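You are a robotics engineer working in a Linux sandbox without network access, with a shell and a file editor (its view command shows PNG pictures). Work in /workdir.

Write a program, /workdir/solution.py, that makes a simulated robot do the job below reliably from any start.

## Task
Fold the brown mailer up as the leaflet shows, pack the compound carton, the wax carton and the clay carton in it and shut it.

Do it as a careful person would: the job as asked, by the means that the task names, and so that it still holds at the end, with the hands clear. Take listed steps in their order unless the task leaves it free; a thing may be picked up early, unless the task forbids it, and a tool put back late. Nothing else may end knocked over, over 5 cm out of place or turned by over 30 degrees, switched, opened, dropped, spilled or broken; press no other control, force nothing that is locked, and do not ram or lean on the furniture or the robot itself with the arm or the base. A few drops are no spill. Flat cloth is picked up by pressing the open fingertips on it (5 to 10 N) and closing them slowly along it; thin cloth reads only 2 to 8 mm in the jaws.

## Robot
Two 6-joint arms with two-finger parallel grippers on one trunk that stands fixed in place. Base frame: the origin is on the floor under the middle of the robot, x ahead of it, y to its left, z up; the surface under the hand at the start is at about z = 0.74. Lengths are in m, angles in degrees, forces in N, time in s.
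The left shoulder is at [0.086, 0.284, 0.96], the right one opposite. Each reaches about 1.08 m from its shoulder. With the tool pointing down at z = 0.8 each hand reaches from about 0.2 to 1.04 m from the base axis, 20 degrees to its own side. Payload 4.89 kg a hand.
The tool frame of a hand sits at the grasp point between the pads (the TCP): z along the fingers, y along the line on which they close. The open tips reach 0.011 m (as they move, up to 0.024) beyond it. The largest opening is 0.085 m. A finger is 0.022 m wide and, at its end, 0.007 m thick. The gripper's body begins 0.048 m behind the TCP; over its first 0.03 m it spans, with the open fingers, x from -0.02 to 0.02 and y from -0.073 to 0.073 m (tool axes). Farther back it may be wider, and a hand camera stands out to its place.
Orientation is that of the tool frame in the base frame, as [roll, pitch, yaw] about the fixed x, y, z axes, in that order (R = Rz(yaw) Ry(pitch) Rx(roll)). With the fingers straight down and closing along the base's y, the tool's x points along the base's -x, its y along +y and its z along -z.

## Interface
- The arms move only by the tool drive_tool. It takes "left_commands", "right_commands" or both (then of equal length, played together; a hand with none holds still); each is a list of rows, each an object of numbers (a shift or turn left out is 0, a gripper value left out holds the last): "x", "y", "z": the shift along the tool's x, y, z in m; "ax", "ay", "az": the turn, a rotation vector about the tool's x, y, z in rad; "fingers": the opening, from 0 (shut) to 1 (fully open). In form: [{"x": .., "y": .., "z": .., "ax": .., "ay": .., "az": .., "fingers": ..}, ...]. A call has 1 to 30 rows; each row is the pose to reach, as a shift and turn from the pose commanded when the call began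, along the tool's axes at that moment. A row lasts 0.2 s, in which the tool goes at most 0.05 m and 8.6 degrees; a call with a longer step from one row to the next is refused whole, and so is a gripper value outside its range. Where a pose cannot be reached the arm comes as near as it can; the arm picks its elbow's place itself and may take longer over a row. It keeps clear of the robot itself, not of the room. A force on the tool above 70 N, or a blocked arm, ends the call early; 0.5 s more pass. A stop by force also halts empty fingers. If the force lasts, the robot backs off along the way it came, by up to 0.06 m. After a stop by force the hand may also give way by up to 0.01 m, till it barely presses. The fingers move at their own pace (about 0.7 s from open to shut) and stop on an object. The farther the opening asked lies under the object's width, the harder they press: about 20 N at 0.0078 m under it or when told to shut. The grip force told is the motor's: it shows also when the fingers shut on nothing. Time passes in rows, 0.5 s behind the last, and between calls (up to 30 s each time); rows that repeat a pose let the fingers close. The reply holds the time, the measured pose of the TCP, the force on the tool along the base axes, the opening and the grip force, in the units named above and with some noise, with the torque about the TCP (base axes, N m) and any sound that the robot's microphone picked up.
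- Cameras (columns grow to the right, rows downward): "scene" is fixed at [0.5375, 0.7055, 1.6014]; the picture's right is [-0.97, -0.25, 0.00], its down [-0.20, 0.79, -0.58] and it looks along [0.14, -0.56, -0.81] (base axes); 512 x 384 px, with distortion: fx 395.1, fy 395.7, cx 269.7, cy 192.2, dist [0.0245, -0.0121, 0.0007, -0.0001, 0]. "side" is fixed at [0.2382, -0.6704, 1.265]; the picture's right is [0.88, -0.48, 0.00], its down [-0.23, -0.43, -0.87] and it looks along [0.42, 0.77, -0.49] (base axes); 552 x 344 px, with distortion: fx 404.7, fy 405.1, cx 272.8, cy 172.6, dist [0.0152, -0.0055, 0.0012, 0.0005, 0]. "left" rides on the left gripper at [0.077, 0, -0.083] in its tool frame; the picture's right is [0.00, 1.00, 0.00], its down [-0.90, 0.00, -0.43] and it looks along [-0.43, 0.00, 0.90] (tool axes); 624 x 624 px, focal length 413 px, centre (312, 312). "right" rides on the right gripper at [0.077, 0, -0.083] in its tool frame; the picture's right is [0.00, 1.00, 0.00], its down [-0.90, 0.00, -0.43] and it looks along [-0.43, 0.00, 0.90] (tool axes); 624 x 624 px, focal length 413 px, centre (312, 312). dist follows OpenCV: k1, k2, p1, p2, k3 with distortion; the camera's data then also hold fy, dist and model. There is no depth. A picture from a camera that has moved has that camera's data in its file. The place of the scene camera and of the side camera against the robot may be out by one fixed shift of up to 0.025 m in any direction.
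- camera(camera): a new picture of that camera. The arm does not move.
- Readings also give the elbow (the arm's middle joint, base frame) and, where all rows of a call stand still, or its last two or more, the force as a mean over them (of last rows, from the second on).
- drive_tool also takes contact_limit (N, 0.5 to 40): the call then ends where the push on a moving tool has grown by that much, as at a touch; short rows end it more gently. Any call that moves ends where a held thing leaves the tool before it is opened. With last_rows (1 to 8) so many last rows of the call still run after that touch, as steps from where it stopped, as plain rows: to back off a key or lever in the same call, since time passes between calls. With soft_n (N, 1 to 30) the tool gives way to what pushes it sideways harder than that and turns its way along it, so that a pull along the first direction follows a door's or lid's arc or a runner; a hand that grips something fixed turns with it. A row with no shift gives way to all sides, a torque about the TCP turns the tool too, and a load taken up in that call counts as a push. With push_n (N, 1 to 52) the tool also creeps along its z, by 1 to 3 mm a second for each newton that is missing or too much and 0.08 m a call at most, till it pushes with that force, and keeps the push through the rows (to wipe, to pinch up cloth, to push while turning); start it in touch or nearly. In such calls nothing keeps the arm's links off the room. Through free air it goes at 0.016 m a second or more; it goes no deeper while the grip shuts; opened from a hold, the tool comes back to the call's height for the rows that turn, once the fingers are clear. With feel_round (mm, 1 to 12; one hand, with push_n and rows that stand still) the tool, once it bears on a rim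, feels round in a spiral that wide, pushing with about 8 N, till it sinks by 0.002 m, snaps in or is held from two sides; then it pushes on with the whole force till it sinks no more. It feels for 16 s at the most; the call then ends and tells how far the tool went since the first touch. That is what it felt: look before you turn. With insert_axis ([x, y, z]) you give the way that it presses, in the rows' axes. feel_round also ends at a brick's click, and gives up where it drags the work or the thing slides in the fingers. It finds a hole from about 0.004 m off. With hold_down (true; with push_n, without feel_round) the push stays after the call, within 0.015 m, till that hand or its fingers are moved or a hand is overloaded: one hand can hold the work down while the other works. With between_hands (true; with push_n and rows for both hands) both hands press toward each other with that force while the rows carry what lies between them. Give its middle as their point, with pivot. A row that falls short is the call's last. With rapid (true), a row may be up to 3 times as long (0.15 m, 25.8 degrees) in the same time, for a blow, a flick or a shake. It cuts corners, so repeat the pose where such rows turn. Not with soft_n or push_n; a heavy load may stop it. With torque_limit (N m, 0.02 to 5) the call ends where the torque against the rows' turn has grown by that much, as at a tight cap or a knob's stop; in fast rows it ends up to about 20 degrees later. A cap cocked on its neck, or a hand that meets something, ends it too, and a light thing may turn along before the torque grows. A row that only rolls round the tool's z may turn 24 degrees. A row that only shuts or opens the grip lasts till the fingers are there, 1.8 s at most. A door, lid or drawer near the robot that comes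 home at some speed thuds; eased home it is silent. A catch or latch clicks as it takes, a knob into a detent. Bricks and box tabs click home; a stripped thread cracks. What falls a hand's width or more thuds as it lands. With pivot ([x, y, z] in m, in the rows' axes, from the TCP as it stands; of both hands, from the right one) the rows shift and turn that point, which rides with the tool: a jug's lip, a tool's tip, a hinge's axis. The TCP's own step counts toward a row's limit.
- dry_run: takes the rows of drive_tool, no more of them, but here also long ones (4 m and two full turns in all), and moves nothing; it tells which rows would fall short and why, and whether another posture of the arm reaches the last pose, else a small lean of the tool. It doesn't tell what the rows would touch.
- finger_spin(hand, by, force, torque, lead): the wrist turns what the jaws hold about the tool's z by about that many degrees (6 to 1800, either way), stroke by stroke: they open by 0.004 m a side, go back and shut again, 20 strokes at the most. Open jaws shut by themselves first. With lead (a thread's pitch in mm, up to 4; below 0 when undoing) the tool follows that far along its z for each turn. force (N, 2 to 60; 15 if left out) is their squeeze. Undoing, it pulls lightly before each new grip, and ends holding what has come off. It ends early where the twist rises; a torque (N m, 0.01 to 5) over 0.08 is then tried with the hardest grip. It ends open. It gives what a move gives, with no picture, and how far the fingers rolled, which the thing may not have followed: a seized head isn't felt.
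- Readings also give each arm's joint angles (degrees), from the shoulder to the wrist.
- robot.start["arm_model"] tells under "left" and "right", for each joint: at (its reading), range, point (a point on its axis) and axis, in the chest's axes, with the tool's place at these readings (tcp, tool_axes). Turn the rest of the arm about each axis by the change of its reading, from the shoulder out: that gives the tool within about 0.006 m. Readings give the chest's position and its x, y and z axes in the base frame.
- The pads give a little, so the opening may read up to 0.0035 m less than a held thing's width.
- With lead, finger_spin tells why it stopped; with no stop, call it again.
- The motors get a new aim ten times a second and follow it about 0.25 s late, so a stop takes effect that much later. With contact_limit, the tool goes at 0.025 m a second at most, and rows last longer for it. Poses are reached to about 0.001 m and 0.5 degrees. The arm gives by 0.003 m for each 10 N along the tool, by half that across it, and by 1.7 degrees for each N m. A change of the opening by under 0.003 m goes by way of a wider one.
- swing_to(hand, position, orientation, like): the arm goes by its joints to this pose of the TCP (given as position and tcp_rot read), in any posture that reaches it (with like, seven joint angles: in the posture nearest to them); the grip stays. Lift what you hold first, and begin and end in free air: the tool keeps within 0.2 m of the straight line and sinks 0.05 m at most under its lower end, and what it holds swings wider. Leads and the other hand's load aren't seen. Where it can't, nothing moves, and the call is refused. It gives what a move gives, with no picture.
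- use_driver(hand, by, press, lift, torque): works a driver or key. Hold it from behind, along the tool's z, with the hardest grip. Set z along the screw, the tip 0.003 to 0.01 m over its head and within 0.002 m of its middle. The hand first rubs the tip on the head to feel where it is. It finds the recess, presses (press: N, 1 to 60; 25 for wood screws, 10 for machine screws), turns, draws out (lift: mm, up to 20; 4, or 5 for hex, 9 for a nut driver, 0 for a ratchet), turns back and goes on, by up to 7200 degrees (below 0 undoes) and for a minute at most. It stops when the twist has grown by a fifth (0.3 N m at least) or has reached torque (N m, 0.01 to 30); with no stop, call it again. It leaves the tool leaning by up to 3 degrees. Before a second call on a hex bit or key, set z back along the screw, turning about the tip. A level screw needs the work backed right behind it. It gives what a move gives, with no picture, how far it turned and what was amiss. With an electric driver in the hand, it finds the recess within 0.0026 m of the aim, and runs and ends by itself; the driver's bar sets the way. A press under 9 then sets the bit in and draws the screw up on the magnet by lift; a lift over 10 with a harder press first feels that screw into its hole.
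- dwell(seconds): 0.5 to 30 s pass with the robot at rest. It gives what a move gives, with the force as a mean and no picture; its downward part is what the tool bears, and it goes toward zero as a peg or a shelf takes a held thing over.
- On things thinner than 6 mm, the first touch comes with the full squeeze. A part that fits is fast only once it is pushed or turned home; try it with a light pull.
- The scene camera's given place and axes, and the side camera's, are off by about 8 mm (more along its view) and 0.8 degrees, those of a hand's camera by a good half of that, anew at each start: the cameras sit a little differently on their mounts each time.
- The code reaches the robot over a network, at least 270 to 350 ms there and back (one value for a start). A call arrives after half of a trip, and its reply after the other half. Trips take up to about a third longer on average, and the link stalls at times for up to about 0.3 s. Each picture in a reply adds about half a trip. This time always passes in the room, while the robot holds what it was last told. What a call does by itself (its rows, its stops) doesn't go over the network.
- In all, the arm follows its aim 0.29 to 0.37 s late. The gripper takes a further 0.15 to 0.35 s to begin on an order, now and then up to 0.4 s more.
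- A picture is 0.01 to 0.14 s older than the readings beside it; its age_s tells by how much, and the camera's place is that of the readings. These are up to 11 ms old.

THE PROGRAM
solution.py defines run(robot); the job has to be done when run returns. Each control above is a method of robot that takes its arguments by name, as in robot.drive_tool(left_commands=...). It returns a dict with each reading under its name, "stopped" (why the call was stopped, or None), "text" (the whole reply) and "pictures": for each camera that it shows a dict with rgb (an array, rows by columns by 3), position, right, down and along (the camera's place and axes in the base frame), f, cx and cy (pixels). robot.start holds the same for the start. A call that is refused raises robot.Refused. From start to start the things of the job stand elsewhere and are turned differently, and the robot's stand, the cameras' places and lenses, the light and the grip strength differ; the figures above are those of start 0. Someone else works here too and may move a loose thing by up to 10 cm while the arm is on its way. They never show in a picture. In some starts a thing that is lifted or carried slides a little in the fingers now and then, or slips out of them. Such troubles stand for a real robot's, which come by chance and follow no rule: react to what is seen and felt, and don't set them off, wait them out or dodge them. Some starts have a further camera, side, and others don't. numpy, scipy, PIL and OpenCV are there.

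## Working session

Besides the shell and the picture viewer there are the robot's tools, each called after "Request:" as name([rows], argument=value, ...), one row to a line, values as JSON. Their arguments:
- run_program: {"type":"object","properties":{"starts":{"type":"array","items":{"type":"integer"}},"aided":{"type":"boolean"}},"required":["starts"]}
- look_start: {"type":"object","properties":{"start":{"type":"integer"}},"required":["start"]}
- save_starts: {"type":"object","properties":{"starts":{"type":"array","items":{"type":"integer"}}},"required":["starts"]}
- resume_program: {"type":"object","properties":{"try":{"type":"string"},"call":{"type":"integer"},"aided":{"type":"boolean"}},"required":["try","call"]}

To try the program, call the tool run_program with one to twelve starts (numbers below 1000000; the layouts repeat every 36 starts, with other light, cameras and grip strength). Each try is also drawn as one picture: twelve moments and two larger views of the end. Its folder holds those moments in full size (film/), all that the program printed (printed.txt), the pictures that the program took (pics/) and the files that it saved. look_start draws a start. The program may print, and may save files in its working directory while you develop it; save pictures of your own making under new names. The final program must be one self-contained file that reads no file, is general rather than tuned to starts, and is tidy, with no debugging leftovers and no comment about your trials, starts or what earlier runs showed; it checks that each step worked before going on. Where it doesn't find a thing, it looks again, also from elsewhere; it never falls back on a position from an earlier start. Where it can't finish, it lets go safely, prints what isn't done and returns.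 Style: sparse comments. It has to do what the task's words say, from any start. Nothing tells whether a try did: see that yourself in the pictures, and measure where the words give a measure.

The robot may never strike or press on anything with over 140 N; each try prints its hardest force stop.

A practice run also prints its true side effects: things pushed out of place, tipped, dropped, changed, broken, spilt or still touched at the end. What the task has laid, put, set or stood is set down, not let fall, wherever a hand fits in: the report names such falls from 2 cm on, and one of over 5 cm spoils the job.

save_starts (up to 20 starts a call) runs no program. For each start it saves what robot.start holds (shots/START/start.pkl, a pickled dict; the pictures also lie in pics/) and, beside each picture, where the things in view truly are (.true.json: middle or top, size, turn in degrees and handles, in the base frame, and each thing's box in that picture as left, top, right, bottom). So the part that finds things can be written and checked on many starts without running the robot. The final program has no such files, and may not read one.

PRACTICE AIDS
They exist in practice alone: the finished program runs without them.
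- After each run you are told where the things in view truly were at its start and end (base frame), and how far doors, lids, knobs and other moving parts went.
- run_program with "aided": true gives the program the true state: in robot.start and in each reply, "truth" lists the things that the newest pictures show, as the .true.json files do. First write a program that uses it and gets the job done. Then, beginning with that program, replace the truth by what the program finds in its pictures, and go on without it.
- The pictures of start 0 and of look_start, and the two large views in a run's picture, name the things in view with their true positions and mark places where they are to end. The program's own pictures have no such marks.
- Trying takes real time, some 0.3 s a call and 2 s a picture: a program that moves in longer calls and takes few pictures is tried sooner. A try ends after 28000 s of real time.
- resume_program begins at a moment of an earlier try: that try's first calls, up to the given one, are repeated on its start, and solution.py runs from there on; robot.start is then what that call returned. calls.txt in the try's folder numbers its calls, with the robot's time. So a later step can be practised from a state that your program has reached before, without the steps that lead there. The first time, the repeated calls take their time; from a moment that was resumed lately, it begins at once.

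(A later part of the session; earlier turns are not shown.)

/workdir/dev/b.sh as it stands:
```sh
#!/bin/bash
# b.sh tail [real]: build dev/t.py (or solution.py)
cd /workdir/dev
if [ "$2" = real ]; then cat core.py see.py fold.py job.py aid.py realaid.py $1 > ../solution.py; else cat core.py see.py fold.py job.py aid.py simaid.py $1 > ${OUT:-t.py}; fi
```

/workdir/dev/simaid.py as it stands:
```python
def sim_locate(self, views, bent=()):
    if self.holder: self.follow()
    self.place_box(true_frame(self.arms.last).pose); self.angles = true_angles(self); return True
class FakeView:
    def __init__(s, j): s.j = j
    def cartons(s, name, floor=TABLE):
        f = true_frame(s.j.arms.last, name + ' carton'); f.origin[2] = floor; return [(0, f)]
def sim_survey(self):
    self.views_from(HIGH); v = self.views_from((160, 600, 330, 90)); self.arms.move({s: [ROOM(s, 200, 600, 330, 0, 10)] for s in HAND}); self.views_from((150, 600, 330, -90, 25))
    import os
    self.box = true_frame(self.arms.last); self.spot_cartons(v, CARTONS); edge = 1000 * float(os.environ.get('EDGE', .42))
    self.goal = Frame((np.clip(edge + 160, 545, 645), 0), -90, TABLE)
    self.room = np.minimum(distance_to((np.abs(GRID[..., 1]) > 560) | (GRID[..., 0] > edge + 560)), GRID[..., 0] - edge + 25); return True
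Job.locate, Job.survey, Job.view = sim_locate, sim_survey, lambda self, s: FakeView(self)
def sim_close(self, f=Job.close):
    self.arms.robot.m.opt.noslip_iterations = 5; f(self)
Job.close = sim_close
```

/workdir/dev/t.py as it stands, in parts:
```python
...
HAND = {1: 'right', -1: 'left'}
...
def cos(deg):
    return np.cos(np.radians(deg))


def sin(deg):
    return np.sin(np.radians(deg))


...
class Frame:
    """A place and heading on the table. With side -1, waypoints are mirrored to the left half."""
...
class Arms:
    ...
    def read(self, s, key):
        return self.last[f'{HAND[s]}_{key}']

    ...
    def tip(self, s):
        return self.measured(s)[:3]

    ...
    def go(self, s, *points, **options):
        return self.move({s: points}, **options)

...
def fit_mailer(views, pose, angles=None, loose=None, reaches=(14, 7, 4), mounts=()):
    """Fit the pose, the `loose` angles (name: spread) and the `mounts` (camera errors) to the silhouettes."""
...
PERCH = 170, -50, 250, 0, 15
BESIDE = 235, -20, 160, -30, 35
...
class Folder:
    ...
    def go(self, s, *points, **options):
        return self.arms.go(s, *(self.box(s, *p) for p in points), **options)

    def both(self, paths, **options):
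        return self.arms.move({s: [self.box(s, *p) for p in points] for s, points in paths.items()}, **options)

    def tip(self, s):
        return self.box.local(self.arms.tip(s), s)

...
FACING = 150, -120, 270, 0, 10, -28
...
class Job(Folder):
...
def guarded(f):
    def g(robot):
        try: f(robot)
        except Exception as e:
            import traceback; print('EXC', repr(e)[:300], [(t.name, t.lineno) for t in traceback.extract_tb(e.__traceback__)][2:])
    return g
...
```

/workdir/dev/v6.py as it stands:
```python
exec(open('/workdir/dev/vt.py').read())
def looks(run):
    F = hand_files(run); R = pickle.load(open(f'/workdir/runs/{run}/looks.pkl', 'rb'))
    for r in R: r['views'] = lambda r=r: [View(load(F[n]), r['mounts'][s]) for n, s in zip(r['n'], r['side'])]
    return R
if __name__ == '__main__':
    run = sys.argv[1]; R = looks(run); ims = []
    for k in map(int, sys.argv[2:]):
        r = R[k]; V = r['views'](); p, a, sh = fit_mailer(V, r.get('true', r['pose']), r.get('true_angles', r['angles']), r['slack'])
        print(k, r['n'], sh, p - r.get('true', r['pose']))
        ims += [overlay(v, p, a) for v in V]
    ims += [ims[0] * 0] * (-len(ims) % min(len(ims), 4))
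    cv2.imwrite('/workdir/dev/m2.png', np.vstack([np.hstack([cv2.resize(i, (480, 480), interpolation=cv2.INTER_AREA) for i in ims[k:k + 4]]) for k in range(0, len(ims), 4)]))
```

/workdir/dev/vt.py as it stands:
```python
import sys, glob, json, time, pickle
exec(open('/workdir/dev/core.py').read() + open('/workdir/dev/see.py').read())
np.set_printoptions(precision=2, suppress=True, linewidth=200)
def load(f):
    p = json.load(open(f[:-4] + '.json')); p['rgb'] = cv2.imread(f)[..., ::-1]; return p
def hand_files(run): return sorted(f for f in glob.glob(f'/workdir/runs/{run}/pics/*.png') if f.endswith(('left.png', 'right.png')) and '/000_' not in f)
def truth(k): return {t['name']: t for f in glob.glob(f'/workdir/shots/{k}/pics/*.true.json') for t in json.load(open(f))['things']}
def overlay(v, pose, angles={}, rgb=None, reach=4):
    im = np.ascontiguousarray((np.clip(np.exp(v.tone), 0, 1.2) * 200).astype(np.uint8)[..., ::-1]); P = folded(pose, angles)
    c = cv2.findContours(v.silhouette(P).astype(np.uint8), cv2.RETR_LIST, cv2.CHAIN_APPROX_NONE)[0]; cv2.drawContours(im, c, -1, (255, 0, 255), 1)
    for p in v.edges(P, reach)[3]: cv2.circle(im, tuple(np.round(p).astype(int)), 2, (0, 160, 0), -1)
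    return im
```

```bash
cd /workdir; for k in 29 14 5 10 18 33; do echo "== $k"; grep 'BAD\|stop\|LOOK.*{' runs/026_start$k/log.txt | cut -c1-170 | sed 's/0\.[01]s prior/pr/'; done | head -90; tail -n 3 runs/026_start18/log.txt | cut -c1-200;  tail -n 3 runs/026_start33/log.txt | cut -c1-200
```

```text
== 29
  170 LOOK [15] [0.83] pr [ 0.1  0.3 -0.5] err [ 0.4  0.2 -0.4] {'F': (81, 82)} 
  220 LOOK [18] [0.79] 0.2s prior [ 1.1  0.4 -0.4] err [0.6 0.7 0.3] {'B': (14, 14)} 
  268 LOOK [19] [0.92] 0.2s prior [0.8 2.3 0.3] err [ 0.7  0.9 -0.3] {'B': (80, 80)} 
  280 LOOK [20] [0.92] pr [ 0.7  0.9 -0.3] err [ 1.   0.9 -0.4] {'B': (80, 147)} 
  296 LOOK [21] [0.43, 0.17] 1.1s prior [ 1.   1.1 -0.4] err [ 1.   1.1 -0.4] {'B': (147, 80)} BAD
  325 LOOK [22] [0.85] 0.2s prior [ 0.6 -0.1  1. ] err [1.3 0.4 0.6] {'rfe': (79, 81), 'rbe': (80, 80)} 
  380 LOOK [25] [0.89] pr [-0.4 -2.2  0.5] err [ 0.9 -1.7  0.5] {'lfe': (83, 83), 'lbe': (80, 78)} 
  417 LOOK [26] [0.74] 0.2s prior [ 0.2 -1.6  0.5] err [ 1.1 -1.6  0.5] {'lO': (44, 93), 'lI': (39, 33)} 
  426 LOOK [27] [0.72] 0.2s prior [ 1.1 -1.6  0.5] err [0.6 0.9 0.4] {'lO': (97, 46), 'lI': (46, 33)} 
  443 LOOK [28] [0.81] 0.3s prior [1.4 0.8 0.4] err [1.2 0.6 0.4] {'lI': (79, 33)} 
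  480 LOOK [29] [0.85] 0.3s prior [1.2 0.3 0.4] err [1.2 1.  0.4] {'rO': (44, 92), 'rI': (35, 33)} 
  490 LOOK [30] [0.63] 0.2s prior [1.2 1.  0.4] err [0.9 0.5 0.4] {'rO': (101, 44)} 
  520 LOOK [31] [0.95] 0.4s prior [-2.2 -0.6  0.4] err [0.3 1.7 0.4] {'rO': (35, 92)} 
  779 LOOK [45] [0.96] 0.4s prior [1.  1.  0.5] err [1.5 0.5 0.4] {'F': (110, 91), 'rW': (92, 88)} 
  827 LOOK [48] [0.91] 0.5s prior [ 1.5 -0.4  0.5] err [ 2.4 -0.7  0.5] {'lW': (91, 90)} 
  849 LOOK [49] [0.96] 0.2s prior [ 2.6 -0.6  0.5] err [ 2.1 -0.3  0.5] {'Tk': (50, 47)} 
== 14
  231 LOOK [20] [0.84] pr [ 0.  -0.6  0. ] err [ 0.1 -0.7  0.3] {'F': (81, 82)} 
  285 LOOK [23] [0.8] 0.2s prior [ 1.5  0.1 -0.8] err [ 0.3 -0.  -0.1] {'B': (14, 14)} 
  334 LOOK [24] [0.87] 0.2s prior [0.2 0.5 0.9] err [-0.  -0.6  0.4] {'B': (78, 78)} 
  345 LOOK [25] [0.89] pr [-0.  -0.6  0.4] err [ 1.9 -0.6  0.4] {'B': (78, 146)} 
  361 LOOK [26] [0.44, 0.23] 1.1s prior [ 1.8 -0.7  0.4] err [ 1.8 -0.7  0.4] {'B': (146, 78)} BAD
  391 LOOK [27] [0.9] 0.2s prior [ 0.5 -0.1  0. ] err [-0.2 -0.8  0.4] {'rfe': (78, 81), 'rbe': (80, 79)} 
  446 LOOK [30] [0.9] pr [-1.5 -0.1  0.3] err [0.5 0.3 0.4] {'lfe': (77, 80), 'lbe': (80, 79)} 
  482 LOOK [31] [0.89] 0.2s prior [-0.2  0.2  0.4] err [-0.1  0.2  0.5] {'lO': (45, 93), 'lI': (35, 34)} 
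  492 LOOK [32] [0.73] 0.2s prior [-0.1  0.2  0.5] err [-0.1 -0.1  0.2] {'lO': (100, 45)} 
  509 LOOK [33] [0.91] 0.2s prior [-0.4 -0.3  0.2] err [-0.6  0.   0.2] {'rfe': (68, 81)} 
  545 LOOK [34] [0.95] 0.3s prior [-0.1  0.2 -0.8] err [ 0.2  0.1 -0.7] {'rO': (45, 93), 'rI': (36, 33)} 
  555 LOOK [35] [0.69] 0.2s prior [ 0.2  0.1 -0.7] err [ 0.4  0.1 -0.7] {'rO': (110, 45)} 
  586 LOOK [36] [0.96] 0.3s prior [-0.3 -2.  -0.7] err [-0.6  1.  -0.7] {'lbe': (106, 94), 'rO': (36, 93)} 
  846 LOOK [50] [0.96] 0.3s prior [0.2 1.  0.1] err [0.  0.7 0.1] {'F': (105, 89), 'rW': (91, 90)} 
  893 LOOK [53] [0.94] 0.4s prior [ 0.3  1.6 -0.1] err [0.1 2.1 0.1] {'lW': (91, 88)} 
  914 LOOK [54] [0.96] 0.3s prior [0.6 1.2 0.1] err [0.3 1.5 0. ] {'Tk': (50, 48)} 
== 5
  188 LOOK [16] [0.76] pr [-0.5 -0.8  0.2] err [-0.3 -0.5  0.2] {'F': (83, 82)} 
  238 LOOK [19] [0.77] 0.2s prior [ 0.5 -1.3 -0.8] err [-0.4 -1.1  0.1] {'B': (14, 14)} 
  285 LOOK [20] [0.87] pr [1.8 1.2 1.1] err [ 0.  -0.9  0.5] {'B': (79, 78)} 
  296 LOOK [21] [0.87] pr [ 0.  -0.9  0.5] err [ 0.1 -1.2  0.5] {'B': (79, 146)} 
  312 LOOK [22] [0.46, 0.51] 1.2s prior [-0.2 -1.4  0.5] err [-0.2 -1.4  0.5] {'B': (146, 78)} BAD
  342 LOOK [23] [0.52, 0.52] 1.4s prior [-0.3  0.2  0. ] err [-0.3  0.2  0. ] {'rfe': (80, 81), 'rbe': (80, 79)} BAD
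  397 LOOK [26] [0.92] pr [-0.5 -2.  -0.4] err [ 1.3 -1.9 -0.4] {'lfe': (77, 81), 'lbe': (80, 78)} 
  433 LOOK [27] [0.95] 0.3s prior [ 0.8 -1.8  0.6] err [ 0.9 -1.7  0.6] {'lO': (46, 94), 'lI': (29, 33)} 
  442 LOOK [28] [0.75] 0.2s prior [ 0.9 -1.7  0.6] err [ 0.1 -0.4  0.6] {'lO': (98, 46)} 
  459 LOOK [29] [0.89] 0.2s prior [-0.2 -0.1  0.6] err [-0.3 -0.2  0.6] {'lO': (70, 44), 'lI': (0, 33)} 
  496 LOOK [30] [0.84] 0.4s prior [ 0.1 -0.2  0.6] err [0.8 0.1 0.7] {'lO': (70, 44), 'lI': (1, 33), 'rO': (45, 94), 'rI': (39, 33)} 
  506 LOOK [31] [0.63] 0.2s prior [0.8 0.1 0.7] err [1.  0.2 0.7] {'rbe': (85, 101), 'rO': (108, 46)} 
  540 LOOK [32] [0.98] 0.3s prior [ 0.7 -3.1  0.7] err [ 0.3 -0.6  0.5] {'rO': (36, 94)} 
  578 LOOK [33] [0.96] 0.2s prior [-0.  -0.3  0.5] err [ 1.3 -0.6  0.6] {'lbe': (105, 92)} 
  785 LOOK [46] [0.92] 0.6s prior [-0.9 -0.2  0.6] err [ 0.3 -0.2  0.7] {'F': (118, 91), 'rW': (91, 88)} 
  833 LOOK [49] [0.96] 0.3s prior [ 0.6 -0.8  0.4] err [ 1.1 -0.7  0.4] {'lW': (91, 88)} 
  854 LOOK [50] [0.96] 0.3s prior [ 1.3 -0.6  0.4] err [ 1.1 -0.7  0.4] {'Tk': (49, 46)} 
== 10
   60 set      r(193 314 30.3) f(-0.7 0.5 0.1) |  | off [-1.  0.] -0 STOP stopped in row 1 (right hand): the held thing left the tool;
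  204 LOOK [17] [0.83] pr [ 1.1  0.1 -0.5] err [ 1.5 -1.2 -0.2] {'F': (81, 82)} 
  253 LOOK [20] [0.72] 0.2s prior [-0.4 -1.3 -0.3] err [-0.5 -1.3  0.5] {'B': (13, 14)} 
  301 LOOK [21] [0.91] 0.2s prior [ 0.6 -0.4  0.5] err [ 1.2 -1.9  0.2] {'B': (78, 78)} 
  312 LOOK [22] [0.89] pr [ 1.2 -1.9  0.2] err [ 1.3 -1.7  0.2] {'B': (79, 147)} 
  328 LOOK [23] [0.42, 0.12] 1.1s prior [ 1.5 -1.9  0.2] err [ 1.5 -1.9  0.2] {'B': (147, 78)} BAD
  358 LOOK [24] [0.91] 0.2s prior [-0.3 -0.   0. ] err [-1.  -1.1  0.1] {'rfe': (78, 81), 'rbe': (80, 80)} 
  412 LOOK [27] [0.93] pr [-1.7 -1.2  0. ] err [-0.2 -0.9  0.1] {'lfe': (76, 81), 'lbe': (80, 78)} 
  448 LOOK [28] [0.97] 0.2s prior [-0.7 -1.3  0.1] err [-1.  -0.7  0. ] {'lO': (45, 93), 'lI': (34, 34)} 
  457 LOOK [29] [0.73] 0.3s prior [-1.  -0.7  0. ] err [-0.8  0.2 -0.3] {'lO': (101, 45)} 
  474 LOOK [30] [0.89] 0.2s prior [-1.3  0.2 -0.3] err [-0.9 -0.3 -0.2] {'rfe': (68, 81)} 
  510 LOOK [31] [0.89] 0.3s prior [ 0.1 -0.4 -0.2] err [-0.4 -0.2 -0.3] {'rO': (45, 95), 'rI': (34, 34)} 
  519 LOOK [32] [0.64] 0.2s prior [-0.4 -0.2 -0.3] err [-1.4 -1.2 -0.4] {'rbe': (86, 104), 'rO': (102, 46)} 
  553 LOOK [33] [0.94] 0.3s prior [-5.5 -4.  -0.4] err [-1.8  0.4  0. ] {'lbe': (100, 88), 'rbe': (90, 104), 'rO': (36, 95)} 
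  590 LOOK [34] [0.95] 0.2s prior [ 0.8 -0.6  0. ] err [1.3 0.6 0.1] {'rbe': (104, 90)} 
  778 LOOK [46] [0.98] 0.2s prior [-1.2  0.3  0. ] err [-1.4  0.2 -0. ] {'F': (153, 91)} 
  798 LOOK [47] [0.91] 0.3s prior [-0.5 -0.1 -0. ] err [-0.2  0.8 -0. ] {'F': (119, 91), 'rW': (91, 89)} 
  844 LOOK [50] [0.9] 0.5s prior [ 0.5  0.6 -0.2] err [ 0.9  0.3 -0.3] {'lW': (91, 88)} 
  866 LOOK [51] [0.95] 0.2s prior [ 0.3 -0.4 -0.3] err [-0.   0.  -0.4] {'Tk': (49, 47)} 
== 18
  143 LOOK [12] [0.6] pr [ 0.5 -0.5  0. ] err [-0.2 -0.9  0.3] {'F': (81, 82)} 
  191 LOOK [15] [0.65] 0.2s prior [ 0.4 -0.8 -0.7] err [ 0.3 -0.6 -0.3] {'B': (14, 14)} 
  239 LOOK [16] [0.67] 0.2s prior [0.1 1.1 0.7] err [ 0.8 -1.5  0.3] {'B': (79, 78)} 
  250 LOOK [17] [0.67] 0.2s prior [ 0.8 -1.5  0.3] err [ 1.4 -1.4  0.3] {'B': (79, 146)} 
  265 LOOK [18] [0.35, 0.12] 1.1s prior [ 1.2 -1.4  0.3] err [ 1.2 -1.4  0.3] {'B': (146, 78)} BAD
  295 LOOK [19] [0.82] 0.2s prior [0.7 0.1 0. ] err [ 0.3 -1.1  0.3] {'rfe': (79, 81), 'rbe': (80, 80)} 
== 33
  310 LOOK [26] [0.75] pr [-1.1  0.6 -0.3] err [-1.5  0.2 -0.1] {'F': (81, 82)} 
  360 LOOK [29] [0.72] pr [-0.9  0.7 -1.1] err [-1.2  0.8 -0.5] {'B': (14, 14)} 
  408 LOOK [30] [0.81] 0.2s prior [-0.6  2.1  0.5] err [0.7 0.9 0. ] {'B': (79, 78)} 
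  420 LOOK [31] [0.82] pr [0.7 0.9 0. ] err [-1.1  0.8  0.1] {'B': (78, 146)} 
  435 LOOK [32] [0.4, 0.14] 1.1s prior [-1.2  0.4  0.1] err [-1.2  0.4  0.1] {'B': (146, 78)} BAD
  327 e90      l(-114 28 29.7) f(-0.9 0.4 0.3) | B91 lbe87 | off [ 1. -0.] -0
  331 e160     l(-66 50 30.0) f(-0.5 -0.5 0.8) | B71 lbe151 | off [ 2. -0.] -0
  333 ear      l(-201 20 49.2) f(0.1 0.4 0.5) | lbe82 | off [ 2. -0.] -0
  445 e90      r(113 28 30.1) f(1.1 0.1 0.3) | B91 rbe89 | off [0. 0.] 0
  448 e160     r(66 49 29.8) f(0.6 -0.6 0.7) | B70 rbe151 | off [0. 0.] 0
  451 ear      r(200 20 50.1) f(0.3 0.6 0.9) | rbe82 | off [0. 0.] 0
```

View /workdir/runs/026_start14/film.png

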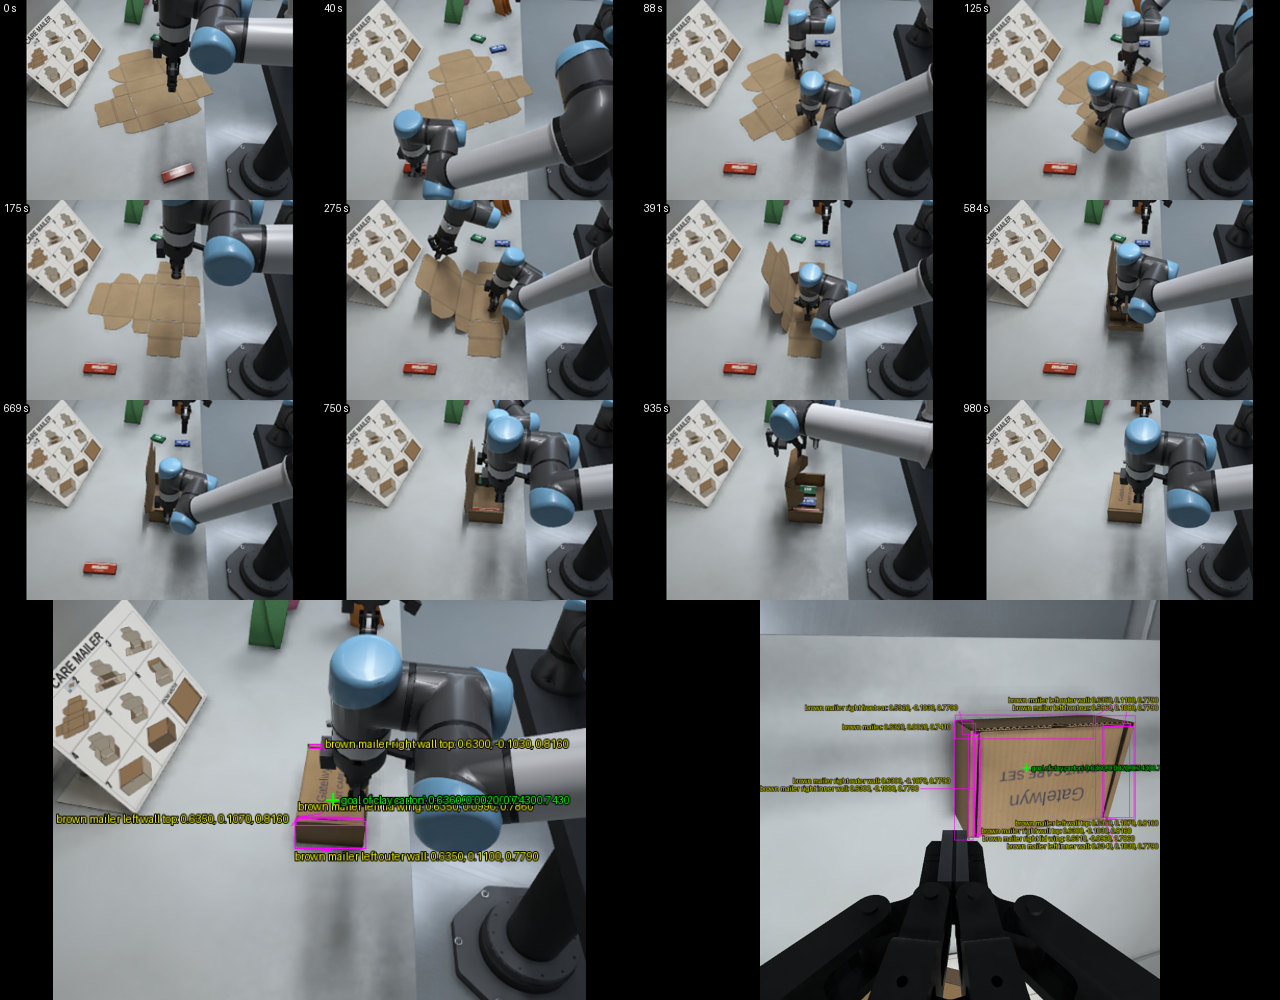

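```bash
cd /workdir/dev; cat > reach.py <<'E'
def run(robot):
    j = Job(robot); j.box = Frame((533, 0), -90, 746); j.follow = lambda: 0; j.log = lambda *a: 0
    j.both({s: [PERCH] for s in HAND})
    for s in HAND:
        def at(end, a):
            ly = np.interp(a, (0, 45, 90, 155), (22, 0, -3, -10) if end > 0 else (-24, -6, 0, 4))
            return 105 + 45 * cos(a) + 8 * sin(a), end * (73 - 45 * sin(a) + 8 * cos(a)), 40, -90, 59, ly
        for p in BESIDE, (200, 20, 50, -90, 59, 0), (225, -110, 90, -90, 59, -10), (180, -122, 45, -90, 59, -24), at(-1, -30), at(-1, 0), at(-1, 30), BESIDE, PERCH, FACING, PERCH:
            try: j.go(s, p, wait=1)
            except Failed: print('FAILED', end=' ')
            t = j.arms.last['text']; e = j.tip(s) - p[:3]
            print(s, np.round(p), e.round(), np.round(j.arms.read(s, 'joint angles')), t[:330].replace('\n', ' ') if np.abs(e).max() > 3 else '')
run = guarded(run)
E
./b.sh reach.py real; python3 - <<'E'
exec(open('/workdir/dev/v6.py').read().split("if __name__")[0])
ims = []
for run, n in ('026_start18', 12), ('026_start18', 16), ('026_start5', 23), ('026_start14', 31), ('026_start14', 36), ('026_start10', 46), ('026_start14', 50), ('026_start14', 54):
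    r = [r for r in looks(run) if r['n'] == [n]][0]; V = r['views']()
    p, a, sh = fit_mailer(V, r['true'], r['angles'], r['slack'], (24, 14, 7, 4)); print(run, n, sh, {k: round(v) for k, v in a.items() if v})
    ims.append(cv2.resize(overlay(V[0], p, a)[:500], None, fx=.78, fy=.78, interpolation=cv2.INTER_AREA))
cv2.imwrite('m2.png', np.vstack([np.hstack(ims[:4]), np.hstack(ims[4:])]))
E
```

```text
026_start18 12 0.5968586387434555 {'front': 81, 'right front ear': -10, 'left front ear': -9}
026_start18 16 0.6764705882352942 {'front': 81, 'back': 79, 'lid': 0, 'right front ear': -10, 'right back ear': -5, 'left front ear': -9, 'left back ear': -7}
026_start5 23 0.9180327868852459 {'front': 74, 'back': 70, 'lid': 2, 'tuck': 0, 'right front ear': 76, 'right back ear': 80, 'left front ear': -10, 'left back ear': -6}
026_start14 31 0.8865979381443299 {'front': 74, 'back': 69, 'lid': 4, 'tuck': 0, 'right front ear': 84, 'right back ear': 86, 'left front ear': 76, 'left back ear': 80, 'left outer': 45, 'left top': 1, 'left inner': 34}
026_start14 36 0.9484536082474226 {'front': 93, 'back': 90, 'lid': 2, 'tuck': 0, 'right front ear': 90, 'right back ear': 90, 'right outer': 36, 'right top': 3, 'right inner': 36, 'left front ear': 90, 'left back ear': 106, 'left outer': 30, 'left top': 2, 'left inner': 39}
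026_start10 46 0.9765625 {'front': 100, 'back': 90, 'lid': 1, 'tuck': 0, 'right front ear': 88, 'right back ear': 90, 'right outer': 91, 'right top': 92, 'right inner': 87, 'left front ear': 90, 'left back ear': 88, 'left outer': 92, 'left top': 92, 'left inner': 87}
026_start14 50 0.9560439560439561 {'front': 106, 'back': 90, 'lid': -1, 'tuck': 0, 'right front ear': 89, 'right back ear': 90, 'right wing': 89, 'right outer': 90, 'right top': 92, 'right inner': 87, 'left front ear': 90, 'left back ear': 94, 'left outer': 91, 'left top': 92, 'left inner': 87}
026_start14 54 0.9621621621621622 {'front': 87, 'back': 91, 'lid': -3, 'tuck': 50, 'right front ear': 86, 'right back ear': 90, 'right wing': 92, 'right outer': 91, 'right top': 92, 'right inner': 87, 'left front ear': 90, 'left back ear': 94, 'left wing': 93, 'left outer': 90, 'left top': 92, 'left inner': 87}
```

View /workdir/dev/m2.png

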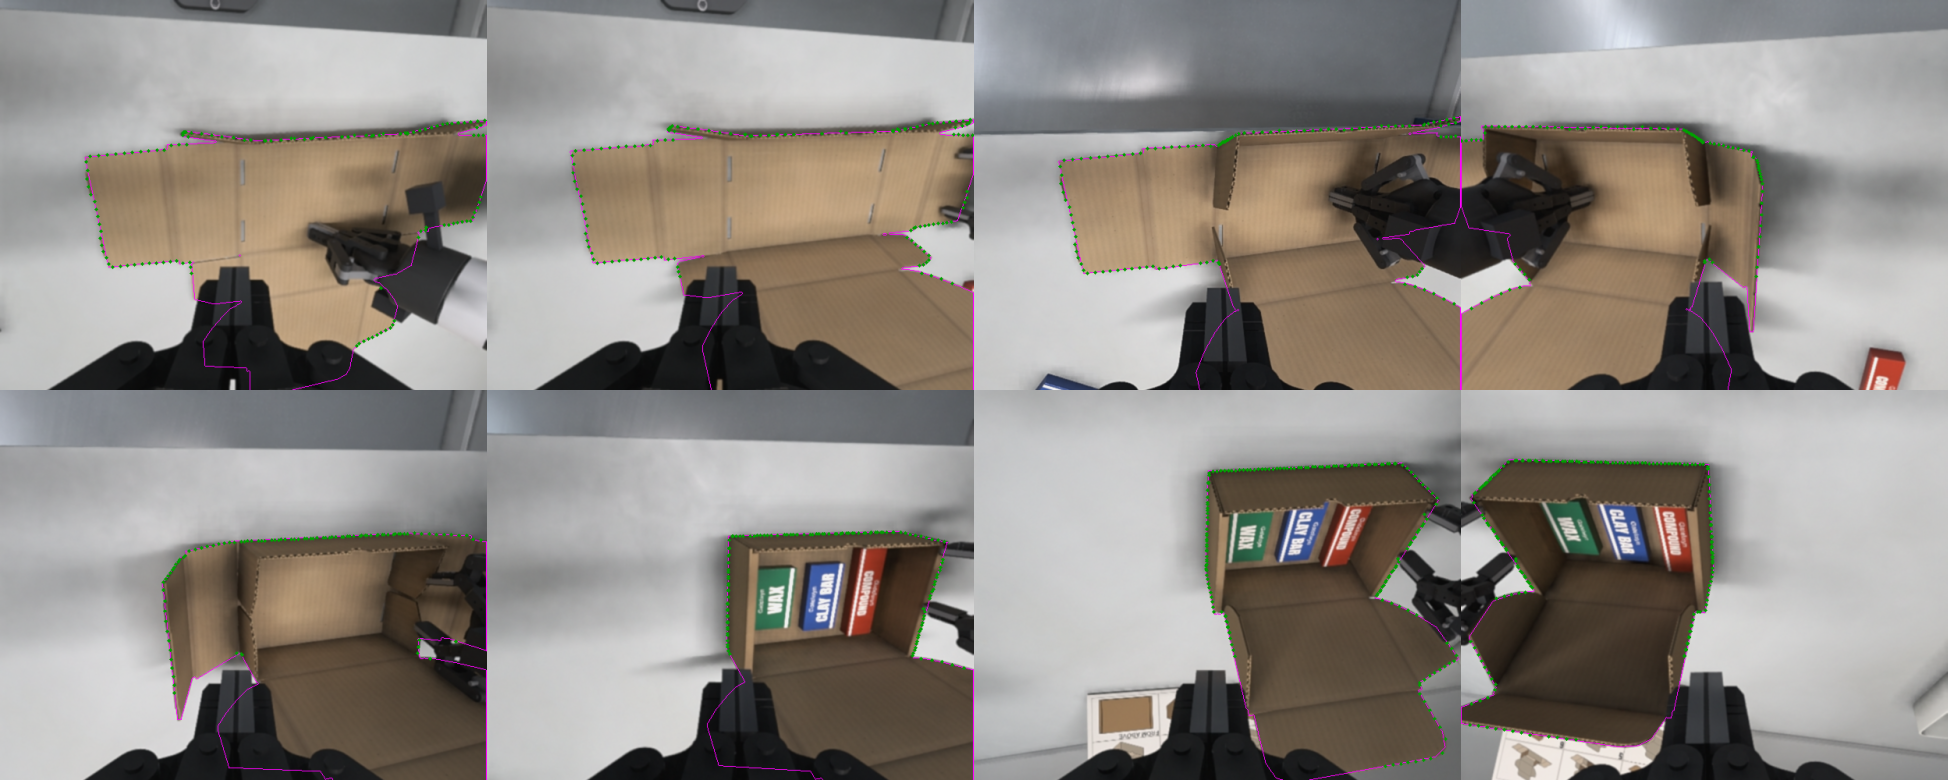

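Request:
run_program(starts=[18], aided=true)

```text
start 18: the program ran to its end; ended at 45 s after 23 calls; force stops 0; side effects: none; picture: runs/027_start18/film.png
truly, at the start (base frame, m): brown mailer middle [0.53, -0.046, 0.741], turned -80.0 degrees; compound carton middle [0.514, 0.343, 0.749], turned 11.0 degrees; brown mailer inside top [0.534, -0.046, 0.743], turned -80.0 degrees; wax carton middle [0.534, -0.369, 0.748], turned 12.0 degrees; clay carton middle [0.503, -0.478, 0.748], turned -179.0 degrees; brown mailer left outer wall middle [0.506, 0.098, 0.741], turned to 0.0 degrees (shut 90.0, open 0.0); brown mailer left back ear middle [0.611, 0.105, 0.741], turned to 0.0 degrees (shut 90.0, open 0.0); brown mailer left wall top middle [0.499, 0.138, 0.741], turned to 0.0 degrees (shut 90.0, open 0.0); brown mailer right inner wall middle [0.567, -0.27, 0.741], turned to 0.0 degrees (shut 90.0, open 0.0); brown mailer back wall middle [0.635, -0.029, 0.741], turned to -0.0 degrees (shut 90.0, open 0.0); brown mailer right wall top middle [0.561, -0.231, 0.741], turned to 0.0 degrees (shut 90.0, open 0.0); brown mailer left inner wall middle [0.492, 0.178, 0.741], turned to 0.0 degrees (shut 90.0, open 0.0); brown mailer right front ear middle [0.449, -0.198, 0.741], turned to -0.0 degrees (shut 90.0, open 0.0); brown mailer left front ear middle [0.404, 0.071, 0.741], turned to -0.0 degrees (shut 90.0, open 0.0); brown mailer left lid wing middle [0.718, 0.113, 0.741], turned to 0.0 degrees (shut 90.0, open 0.0); brown mailer right outer wall middle [0.554, -0.19, 0.741], turned to 0.0 degrees (shut 90.0, open 0.0)
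truly, at the end (base frame, m): brown mailer middle [0.53, -0.046, 0.741], turned -80.0 degrees; compound carton middle [0.514, 0.343, 0.749], turned 11.0 degrees; brown mailer inside top [0.534, -0.046, 0.743], turned -80.0 degrees; wax carton middle [0.534, -0.369, 0.748], turned 12.0 degrees; clay carton middle [0.503, -0.478, 0.748], turned -179.0 degrees; brown mailer left inner wall middle [0.492, 0.178, 0.741], turned to 0.0 degrees (shut 90.0, open 0.0); brown mailer left wall top middle [0.499, 0.138, 0.741], turned to 0.0 degrees (shut 90.0, open 0.0); brown mailer right front ear middle [0.449, -0.198, 0.741], turned to -0.0 degrees (shut 90.0, open 0.0); brown mailer right outer wall middle [0.554, -0.19, 0.741], turned to 0.0 degrees (shut 90.0, open 0.0); brown mailer left outer wall middle [0.506, 0.098, 0.741], turned to 0.0 degrees (shut 90.0, open 0.0); brown mailer right wall top middle [0.561, -0.231, 0.741], turned to 0.0 degrees (shut 90.0, open 0.0); brown mailer right inner wall middle [0.567, -0.27, 0.741], turned to 0.0 degrees (shut 90.0, open 0.0); brown mailer front wall middle [0.425, -0.064, 0.741], turned to 0.0 degrees (shut 90.0, open 0.0); brown mailer left front ear middle [0.404, 0.071, 0.741], turned to -0.0 degrees (shut 90.0, open 0.0); brown mailer left back ear middle [0.611, 0.105, 0.741], turned to 0.0 degrees (shut 90.0, open 0.0); brown mailer right back ear middle [0.656, -0.163, 0.741], turned to 0.0 degrees (shut 90.0, open 0.0)
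truly, parts that move: brown mailer left outer wall turns from 90 (shut) to 0 (open) degrees: 0 at the start, 0 to 0 on the way, 0 at the end; brown mailer left back ear turns from 90 (shut) to 0 (open) degrees: 0 at the start, 0 to 0 on the way, 0 at the end; brown mailer left wall top turns from 90 (shut) to 0 (open) degrees: 0 at the start, 0 to 0 on the way, 0 at the end; brown mailer right inner wall turns from 90 (shut) to 0 (open) degrees: 0 at the start, 0 to 0 on the way, 0 at the end; brown mailer back wall turns from 90 (shut) to 0 (open) degrees: -0 at the start, -0 to -0 on the way, -0 at the end; brown mailer right wall top turns from 90 (shut) to 0 (open) degrees: 0 at the start, 0 to 0 on the way, 0 at the end; brown mailer left inner wall turns from 90 (shut) to 0 (open) degrees: 0 at the start, 0 to 0 on the way, 0 at the end; brown mailer right front ear turns from 90 (shut) to 0 (open) degrees: -0 at the start, -0 to -0 on the way, -0 at the end

FAILED 1 [ 140. -102.   40.  -90.   59.  -24.] [ 49. -15.  16.] [-27.  26.   0. 160. 171.  29.  54.] time_s: 11.9 left_position: [0.484, 0.1753, 1.0188] left_tcp_rot: [-165.0, -0.1, -180.0] left_wrist_force: [-0.4, 1.0, -0.2] left_ft_torque: [-0.01, -0.01, 0.04] left_finger_gap: 0.0001 left_finger_force: 27.3 left_joint angles: [6.4, -3.5, 0.0, 113.6, 111.6, 75.1, 6.7] left_elbow: [0.0357, 0.4146, 1.385] right_position: [0.4085
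1 [150. -81.  40. -90.  59. -24.] [-0. -0. -1.] [-16.  47.   0. 153. 212.  27.  81.] 
1 [148. -57.  40. -90.  59. -12.] [ 1. -0.  0.] [-14.  33.   0. 145. 173.  30.  73.] 
1 [235 -20 160 -30  35] [-1.  0.  2.] [-13.   4.   0. 125. 120.  56.  14.] 
1 [170 -50 250   0  15] [ 1. -0.  0.] [  6.  -4.   0. 114. 112.  75.   7.] 
1 [ 150 -120  270    0   10  -28] [ 0. -0. -1.] [ 20. -21.   0. 135. 144.  90.  20.] 
1 [170 -50 250   0  15] [-0.  1.  0.] [  6.  -4.   0. 114. 112.  75.   6.] 
-1 [235 -20 160 -30  35] [ 1. -1. -0.] [-13.   4.   0. 125. 120.  56.  14.] 
-1 [200  20  50 -90  59   0] [ 0. -0. -0.] [-17.  30.   0. 124. 129.  35.  60.] 
-1 [ 225 -110   90  -90   59  -10] [0. 1. 1.] [-30.   8.   0. 149. 126.  36.  44.] 
-1 [ 180 -122   45  -90   59  -24] [11.  3. 12.] [-27.  25.   0. 160. 169.  29.  53.] time_s: 32.0 left_position: [0.4076, 0.2107, 0.8141] left_tcp_rot: [-148.5, -56.8, -107.4] left_wrist_force: [-0.1, 0.1, 0.1] left_ft_torque: [-0.01, 0.01, 0.01] left_finger_gap: 0.0001 left_finger_force: 26.7 left_joint angles: [-27.4, 25.1, 0.0, 159.7, 169.0, 29.0, 53.2] left_elbow: [0.2249, 0.4973, 1.3434] left hand out of re
FAILED -1 [ 140. -102.   40.  -90.   59.  -24.] [ 47. -15.  16.] [-26.  27.   0. 160. 172.  29.  55.] time_s: 33.1 left_position: [0.4088, 0.2067, 0.8131] left_tcp_rot: [-148.4, -56.9, -107.4] left_wrist_force: [-0.1, -0.1, 0.5] left_ft_torque: [-0.01, -0.02, -0.01] left_finger_gap: 0.0001 left_finger_force: 26.8 left_joint angles: [-26.5, 26.7, 0.0, 159.5, 172.1, 28.6, 55.1] left_elbow: [0.2305, 0.4986, 1.3423] left hand out of
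-1 [150. -81.  40. -90.  59. -24.] [0. 0. 1.] [-17.  46.   0. 153. 211.  27.  80.] 
-1 [148. -57.  40. -90.  59. -12.] [ 0. -0. -0.] [-14.  33.   0. 145. 173.  30.  74.] 
-1 [235 -20 160 -30  35] [ 1. -0. -0.] [-13.   4.   0. 125. 120.  56.  14.] 
-1 [170 -50 250   0  15] [-1. -0.  0.] [  6.  -4.   0. 114. 112.  75.   7.] 
-1 [ 150 -120  270    0   10  -28] [ 1.  1. -1.] [ 20. -21.   0. 135. 144.  90.  19.] 
-1 [170 -50 250   0  15] [-0. -0. -0.] [  6.  -4.   0. 114. 112.  75.   7.]
```

```bash
cd /workdir/dev; wc -l core.py see.py fold.py job.py aid.py realaid.py simaid.py nil.py; cat b.sh s.sh; cat core.py
```

```text
  178 core.py
  256 see.py
  411 fold.py
  320 job.py
   43 aid.py
   42 realaid.py
   17 simaid.py
    1 nil.py
 1268 total
#!/bin/bash
# b.sh tail [real]: build dev/t.py (or solution.py)
cd /workdir/dev
if [ "$2" = real ]; then cat core.py see.py fold.py job.py aid.py realaid.py $1 > ../solution.py; else cat core.py see.py fold.py job.py aid.py simaid.py $1 > ${OUT:-t.py}; fi
#!/bin/bash
export OMP_NUM_THREADS=1 OPENBLAS_NUM_THREADS=1 OUT=/tmp/t$$.py; cd /workdir; dev/b.sh $1; python3 dev/sim.py $OUT ${2:-6}; cp $OUT dev/t.py
"""Fold the mailer, pack the three cartons and shut it.

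Places are in mm. A waypoint is (x, y, z, spin, lean x, lean y, opening): the point between the finger tips,
the hand's turn about the vertical, the way its body leans from there in degrees, and the jaws' opening.
The mailer's frame has its origin under the middle of the base, x to the right and y toward the lid.
"""
import re

import cv2
import numpy as np
from scipy.optimize import least_squares
from scipy.spatial.transform import Rotation as Rot

HAND = {1: 'right', -1: 'left'}
ARM_BASE = {1: np.array([60., -420.]), -1: np.array([60., 420.])}
DOWN = np.diag([-1., 1., -1.])


class Failed(Exception):
    pass


def cos(deg):
    return np.cos(np.radians(deg))


def sin(deg):
    return np.sin(np.radians(deg))


def wrap(deg, period=360):
    return (deg + period / 2) % period - period / 2


def turn2(deg):
    return np.array([[cos(deg), -sin(deg)], [sin(deg), cos(deg)]])


def attitude(w):
    return Rot.from_rotvec([-w[5], w[4], 0], degrees=True).as_matrix() @ Rot.from_euler('z', w[3], degrees=True).as_matrix() @ DOWN


def tip_ahead(opening):
    return np.sqrt(57.5 ** 2 - (opening / 2 - 5.6) ** 2) - 34


def tcp_of(w):
    R = attitude(w)
    return w[:3] - tip_ahead(w[6]) * R[:, 2], R


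def waypoint_of(p, R, opening):
    up = -R[:, 2]
    lean = up[:2] / max(np.hypot(*up[:2]), 1e-9) * np.degrees(np.arccos(min(up[2], 1)))
    twist = Rot.from_rotvec([-lean[1], lean[0], 0], degrees=True).as_matrix().T @ R @ DOWN
    return np.r_[p + tip_ahead(opening) * R[:, 2], np.degrees(np.arctan2(twist[1, 0], twist[0, 0])), lean, opening]


class Frame:
    """A place and heading on the table. With side -1, waypoints are mirrored to the left half."""

    def __init__(self, xy, yaw, z):
        self.origin, self.yaw = np.r_[xy[:2], z].astype(float), wrap(yaw + 90) - 90

    @property
    def pose(self):
        return np.r_[self.origin[:2], self.yaw]

    def vector(self, v, side=1):
        return np.r_[turn2(self.yaw) @ [side * v[0], v[1]], v[2]]

    def point(self, p, side=1):
        return self.origin + self.vector(p, side)

    def local(self, p, side=1):
        return self.unturn(np.asarray(p[:3]) - self.origin, side)

    def unturn(self, v, side=1):
        return np.r_[turn2(-self.yaw) @ v[:2] * [side, 1], v[2]]

    def __call__(self, side, x, y, z, spin=0, lx=0, ly=0, opening=0):
        return np.r_[self.point((x, y, z), side), side * spin + self.yaw + 90, self.vector((lx, ly, 0), side)[:2], opening]


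class Arms:
    def __init__(self, robot):
        self.robot, self.last, self.clicks = robot, robot.start, 0
        self.aim = {s: self.measured(s, min(self.gap(s), 85)) for s in HAND}
        self.asked = {s: self.aim[s][6] for s in HAND}

    def read(self, s, key):
        return self.last[f'{HAND[s]}_{key}']

    def gap(self, s):
        return 1000 * self.read(s, 'finger_gap')

    def force(self, s):
        return np.array(self.last.get(HAND[s] + '_mean force', self.read(s, 'wrist_force')))

    def measured(self, s, opening=None):
        R = Rot.from_euler('xyz', self.read(s, 'tcp_rot'), degrees=True).as_matrix()
        return waypoint_of(1000 * np.array(self.read(s, 'position')), R, self.aim[s][6] if opening is None else opening)

    def tip(self, s):
        return self.measured(s)[:3]

    def moved(self, s, by, lean=0):
        w = self.aim[s].copy()
        w[:3] += by
        w[4:6] += lean
        return w

    def steps(self, s, points, step):
        out, a = [], self.aim[s]
        for b in points:
            n = max(1, int(np.ceil(np.linalg.norm(b[:3] - a[:3]) / step - 1e-3)))
            while True:
                part = [a + (b - a) * k / n for k in range(n + 1)]
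                poses = [tcp_of(w) for w in part]
                if all(np.linalg.norm(p - q) < 48 and np.trace(P.T @ Q) > 1 + 2 * cos(8.3) for (p, P), (q, Q) in zip(poses, poses[1:])):
                    break
                n += 1
            out += part[1:]
            a = b
        return out

    def rows(self, s, points, grip, final):
        p0, R0 = tcp_of(self.aim[s])
        rows = []
        for w in points:
            p, R = tcp_of(w)
            values = np.r_[R0.T @ (p - p0) / 1000, Rot.from_matrix(R0.T @ R).as_rotvec()]
            rows.append(dict(zip(('x', 'y', 'z', 'ax', 'ay', 'az'), values.round(7).tolist())))
            opening = w[6] if grip is None else grip
            change, left = abs(opening - self.asked[s]), abs(opening - final) if grip is None else 0
            if min(change, left) >= 3.2 or left < .01 and change > .7:
                self.asked[s] = opening
                rows[-1]['fingers'] = float(np.clip(opening / 85, 0, 1))
        return rows

    def move(self, paths, step=45, wait=0, grip=None, along=None, carrying=False, **options):
        """Play each hand's waypoints; `grip` overrides the opening asked. False if the call was stopped."""
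        for _ in range(12):
            paths = {s: self.steps(s, points, step) for s, points in paths.items()}
            n = max(map(len, paths.values()))
            paths = {s: v + v[-1:] * (n - len(v)) for s, v in paths.items()}
            for s, v in paths.items():
                part = (v + v[-1:] * wait)[:30]
                options[HAND[s] + '_commands'] = self.rows(s, part, grip, v[-1][6])
                if along is not None:
                    options['insert_axis'] = (attitude(self.aim[s]).T @ along).tolist()
                self.aim[s] = part[-1]
            self.last = self.robot.drive_tool(**options)
            self.clicks += str(self.last.get('heard')).count('click')
            stopped, done = self.last['stopped'], 30 if n + wait > 30 else None
            if not stopped and 'push_n' not in options and any(np.linalg.norm(self.tip(s) - self.aim[s][:3]) > 25 for s in paths):
                self.aim = {s: self.measured(s) for s in HAND}
                raise Failed('an arm fell short')
            for s in HAND if stopped else paths:
                if stopped or 'push_n' in options or wait and not done and np.linalg.norm(self.force(s)) < 1.2:
                    self.aim[s] = self.measured(s)
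            if stopped:
                self.asked.update({s: -9 for s in paths if any('fingers' in row for row in options[HAND[s] + '_commands'])})
                if carrying or 'left the tool' not in stopped:
                    return False
                row = re.search(r'row (\d+)', stopped)
                done = max(1, int(row[1]) - 1 if row else 1)
            if not done:
                return True
            paths = {s: v[min(done, n - 1):] for s, v in paths.items()}
        return False

    def go(self, s, *points, **options):
        return self.move({s: points}, **options)

    def picture(self, camera):
        return self.robot.camera(camera=camera)['pictures'][camera]
```

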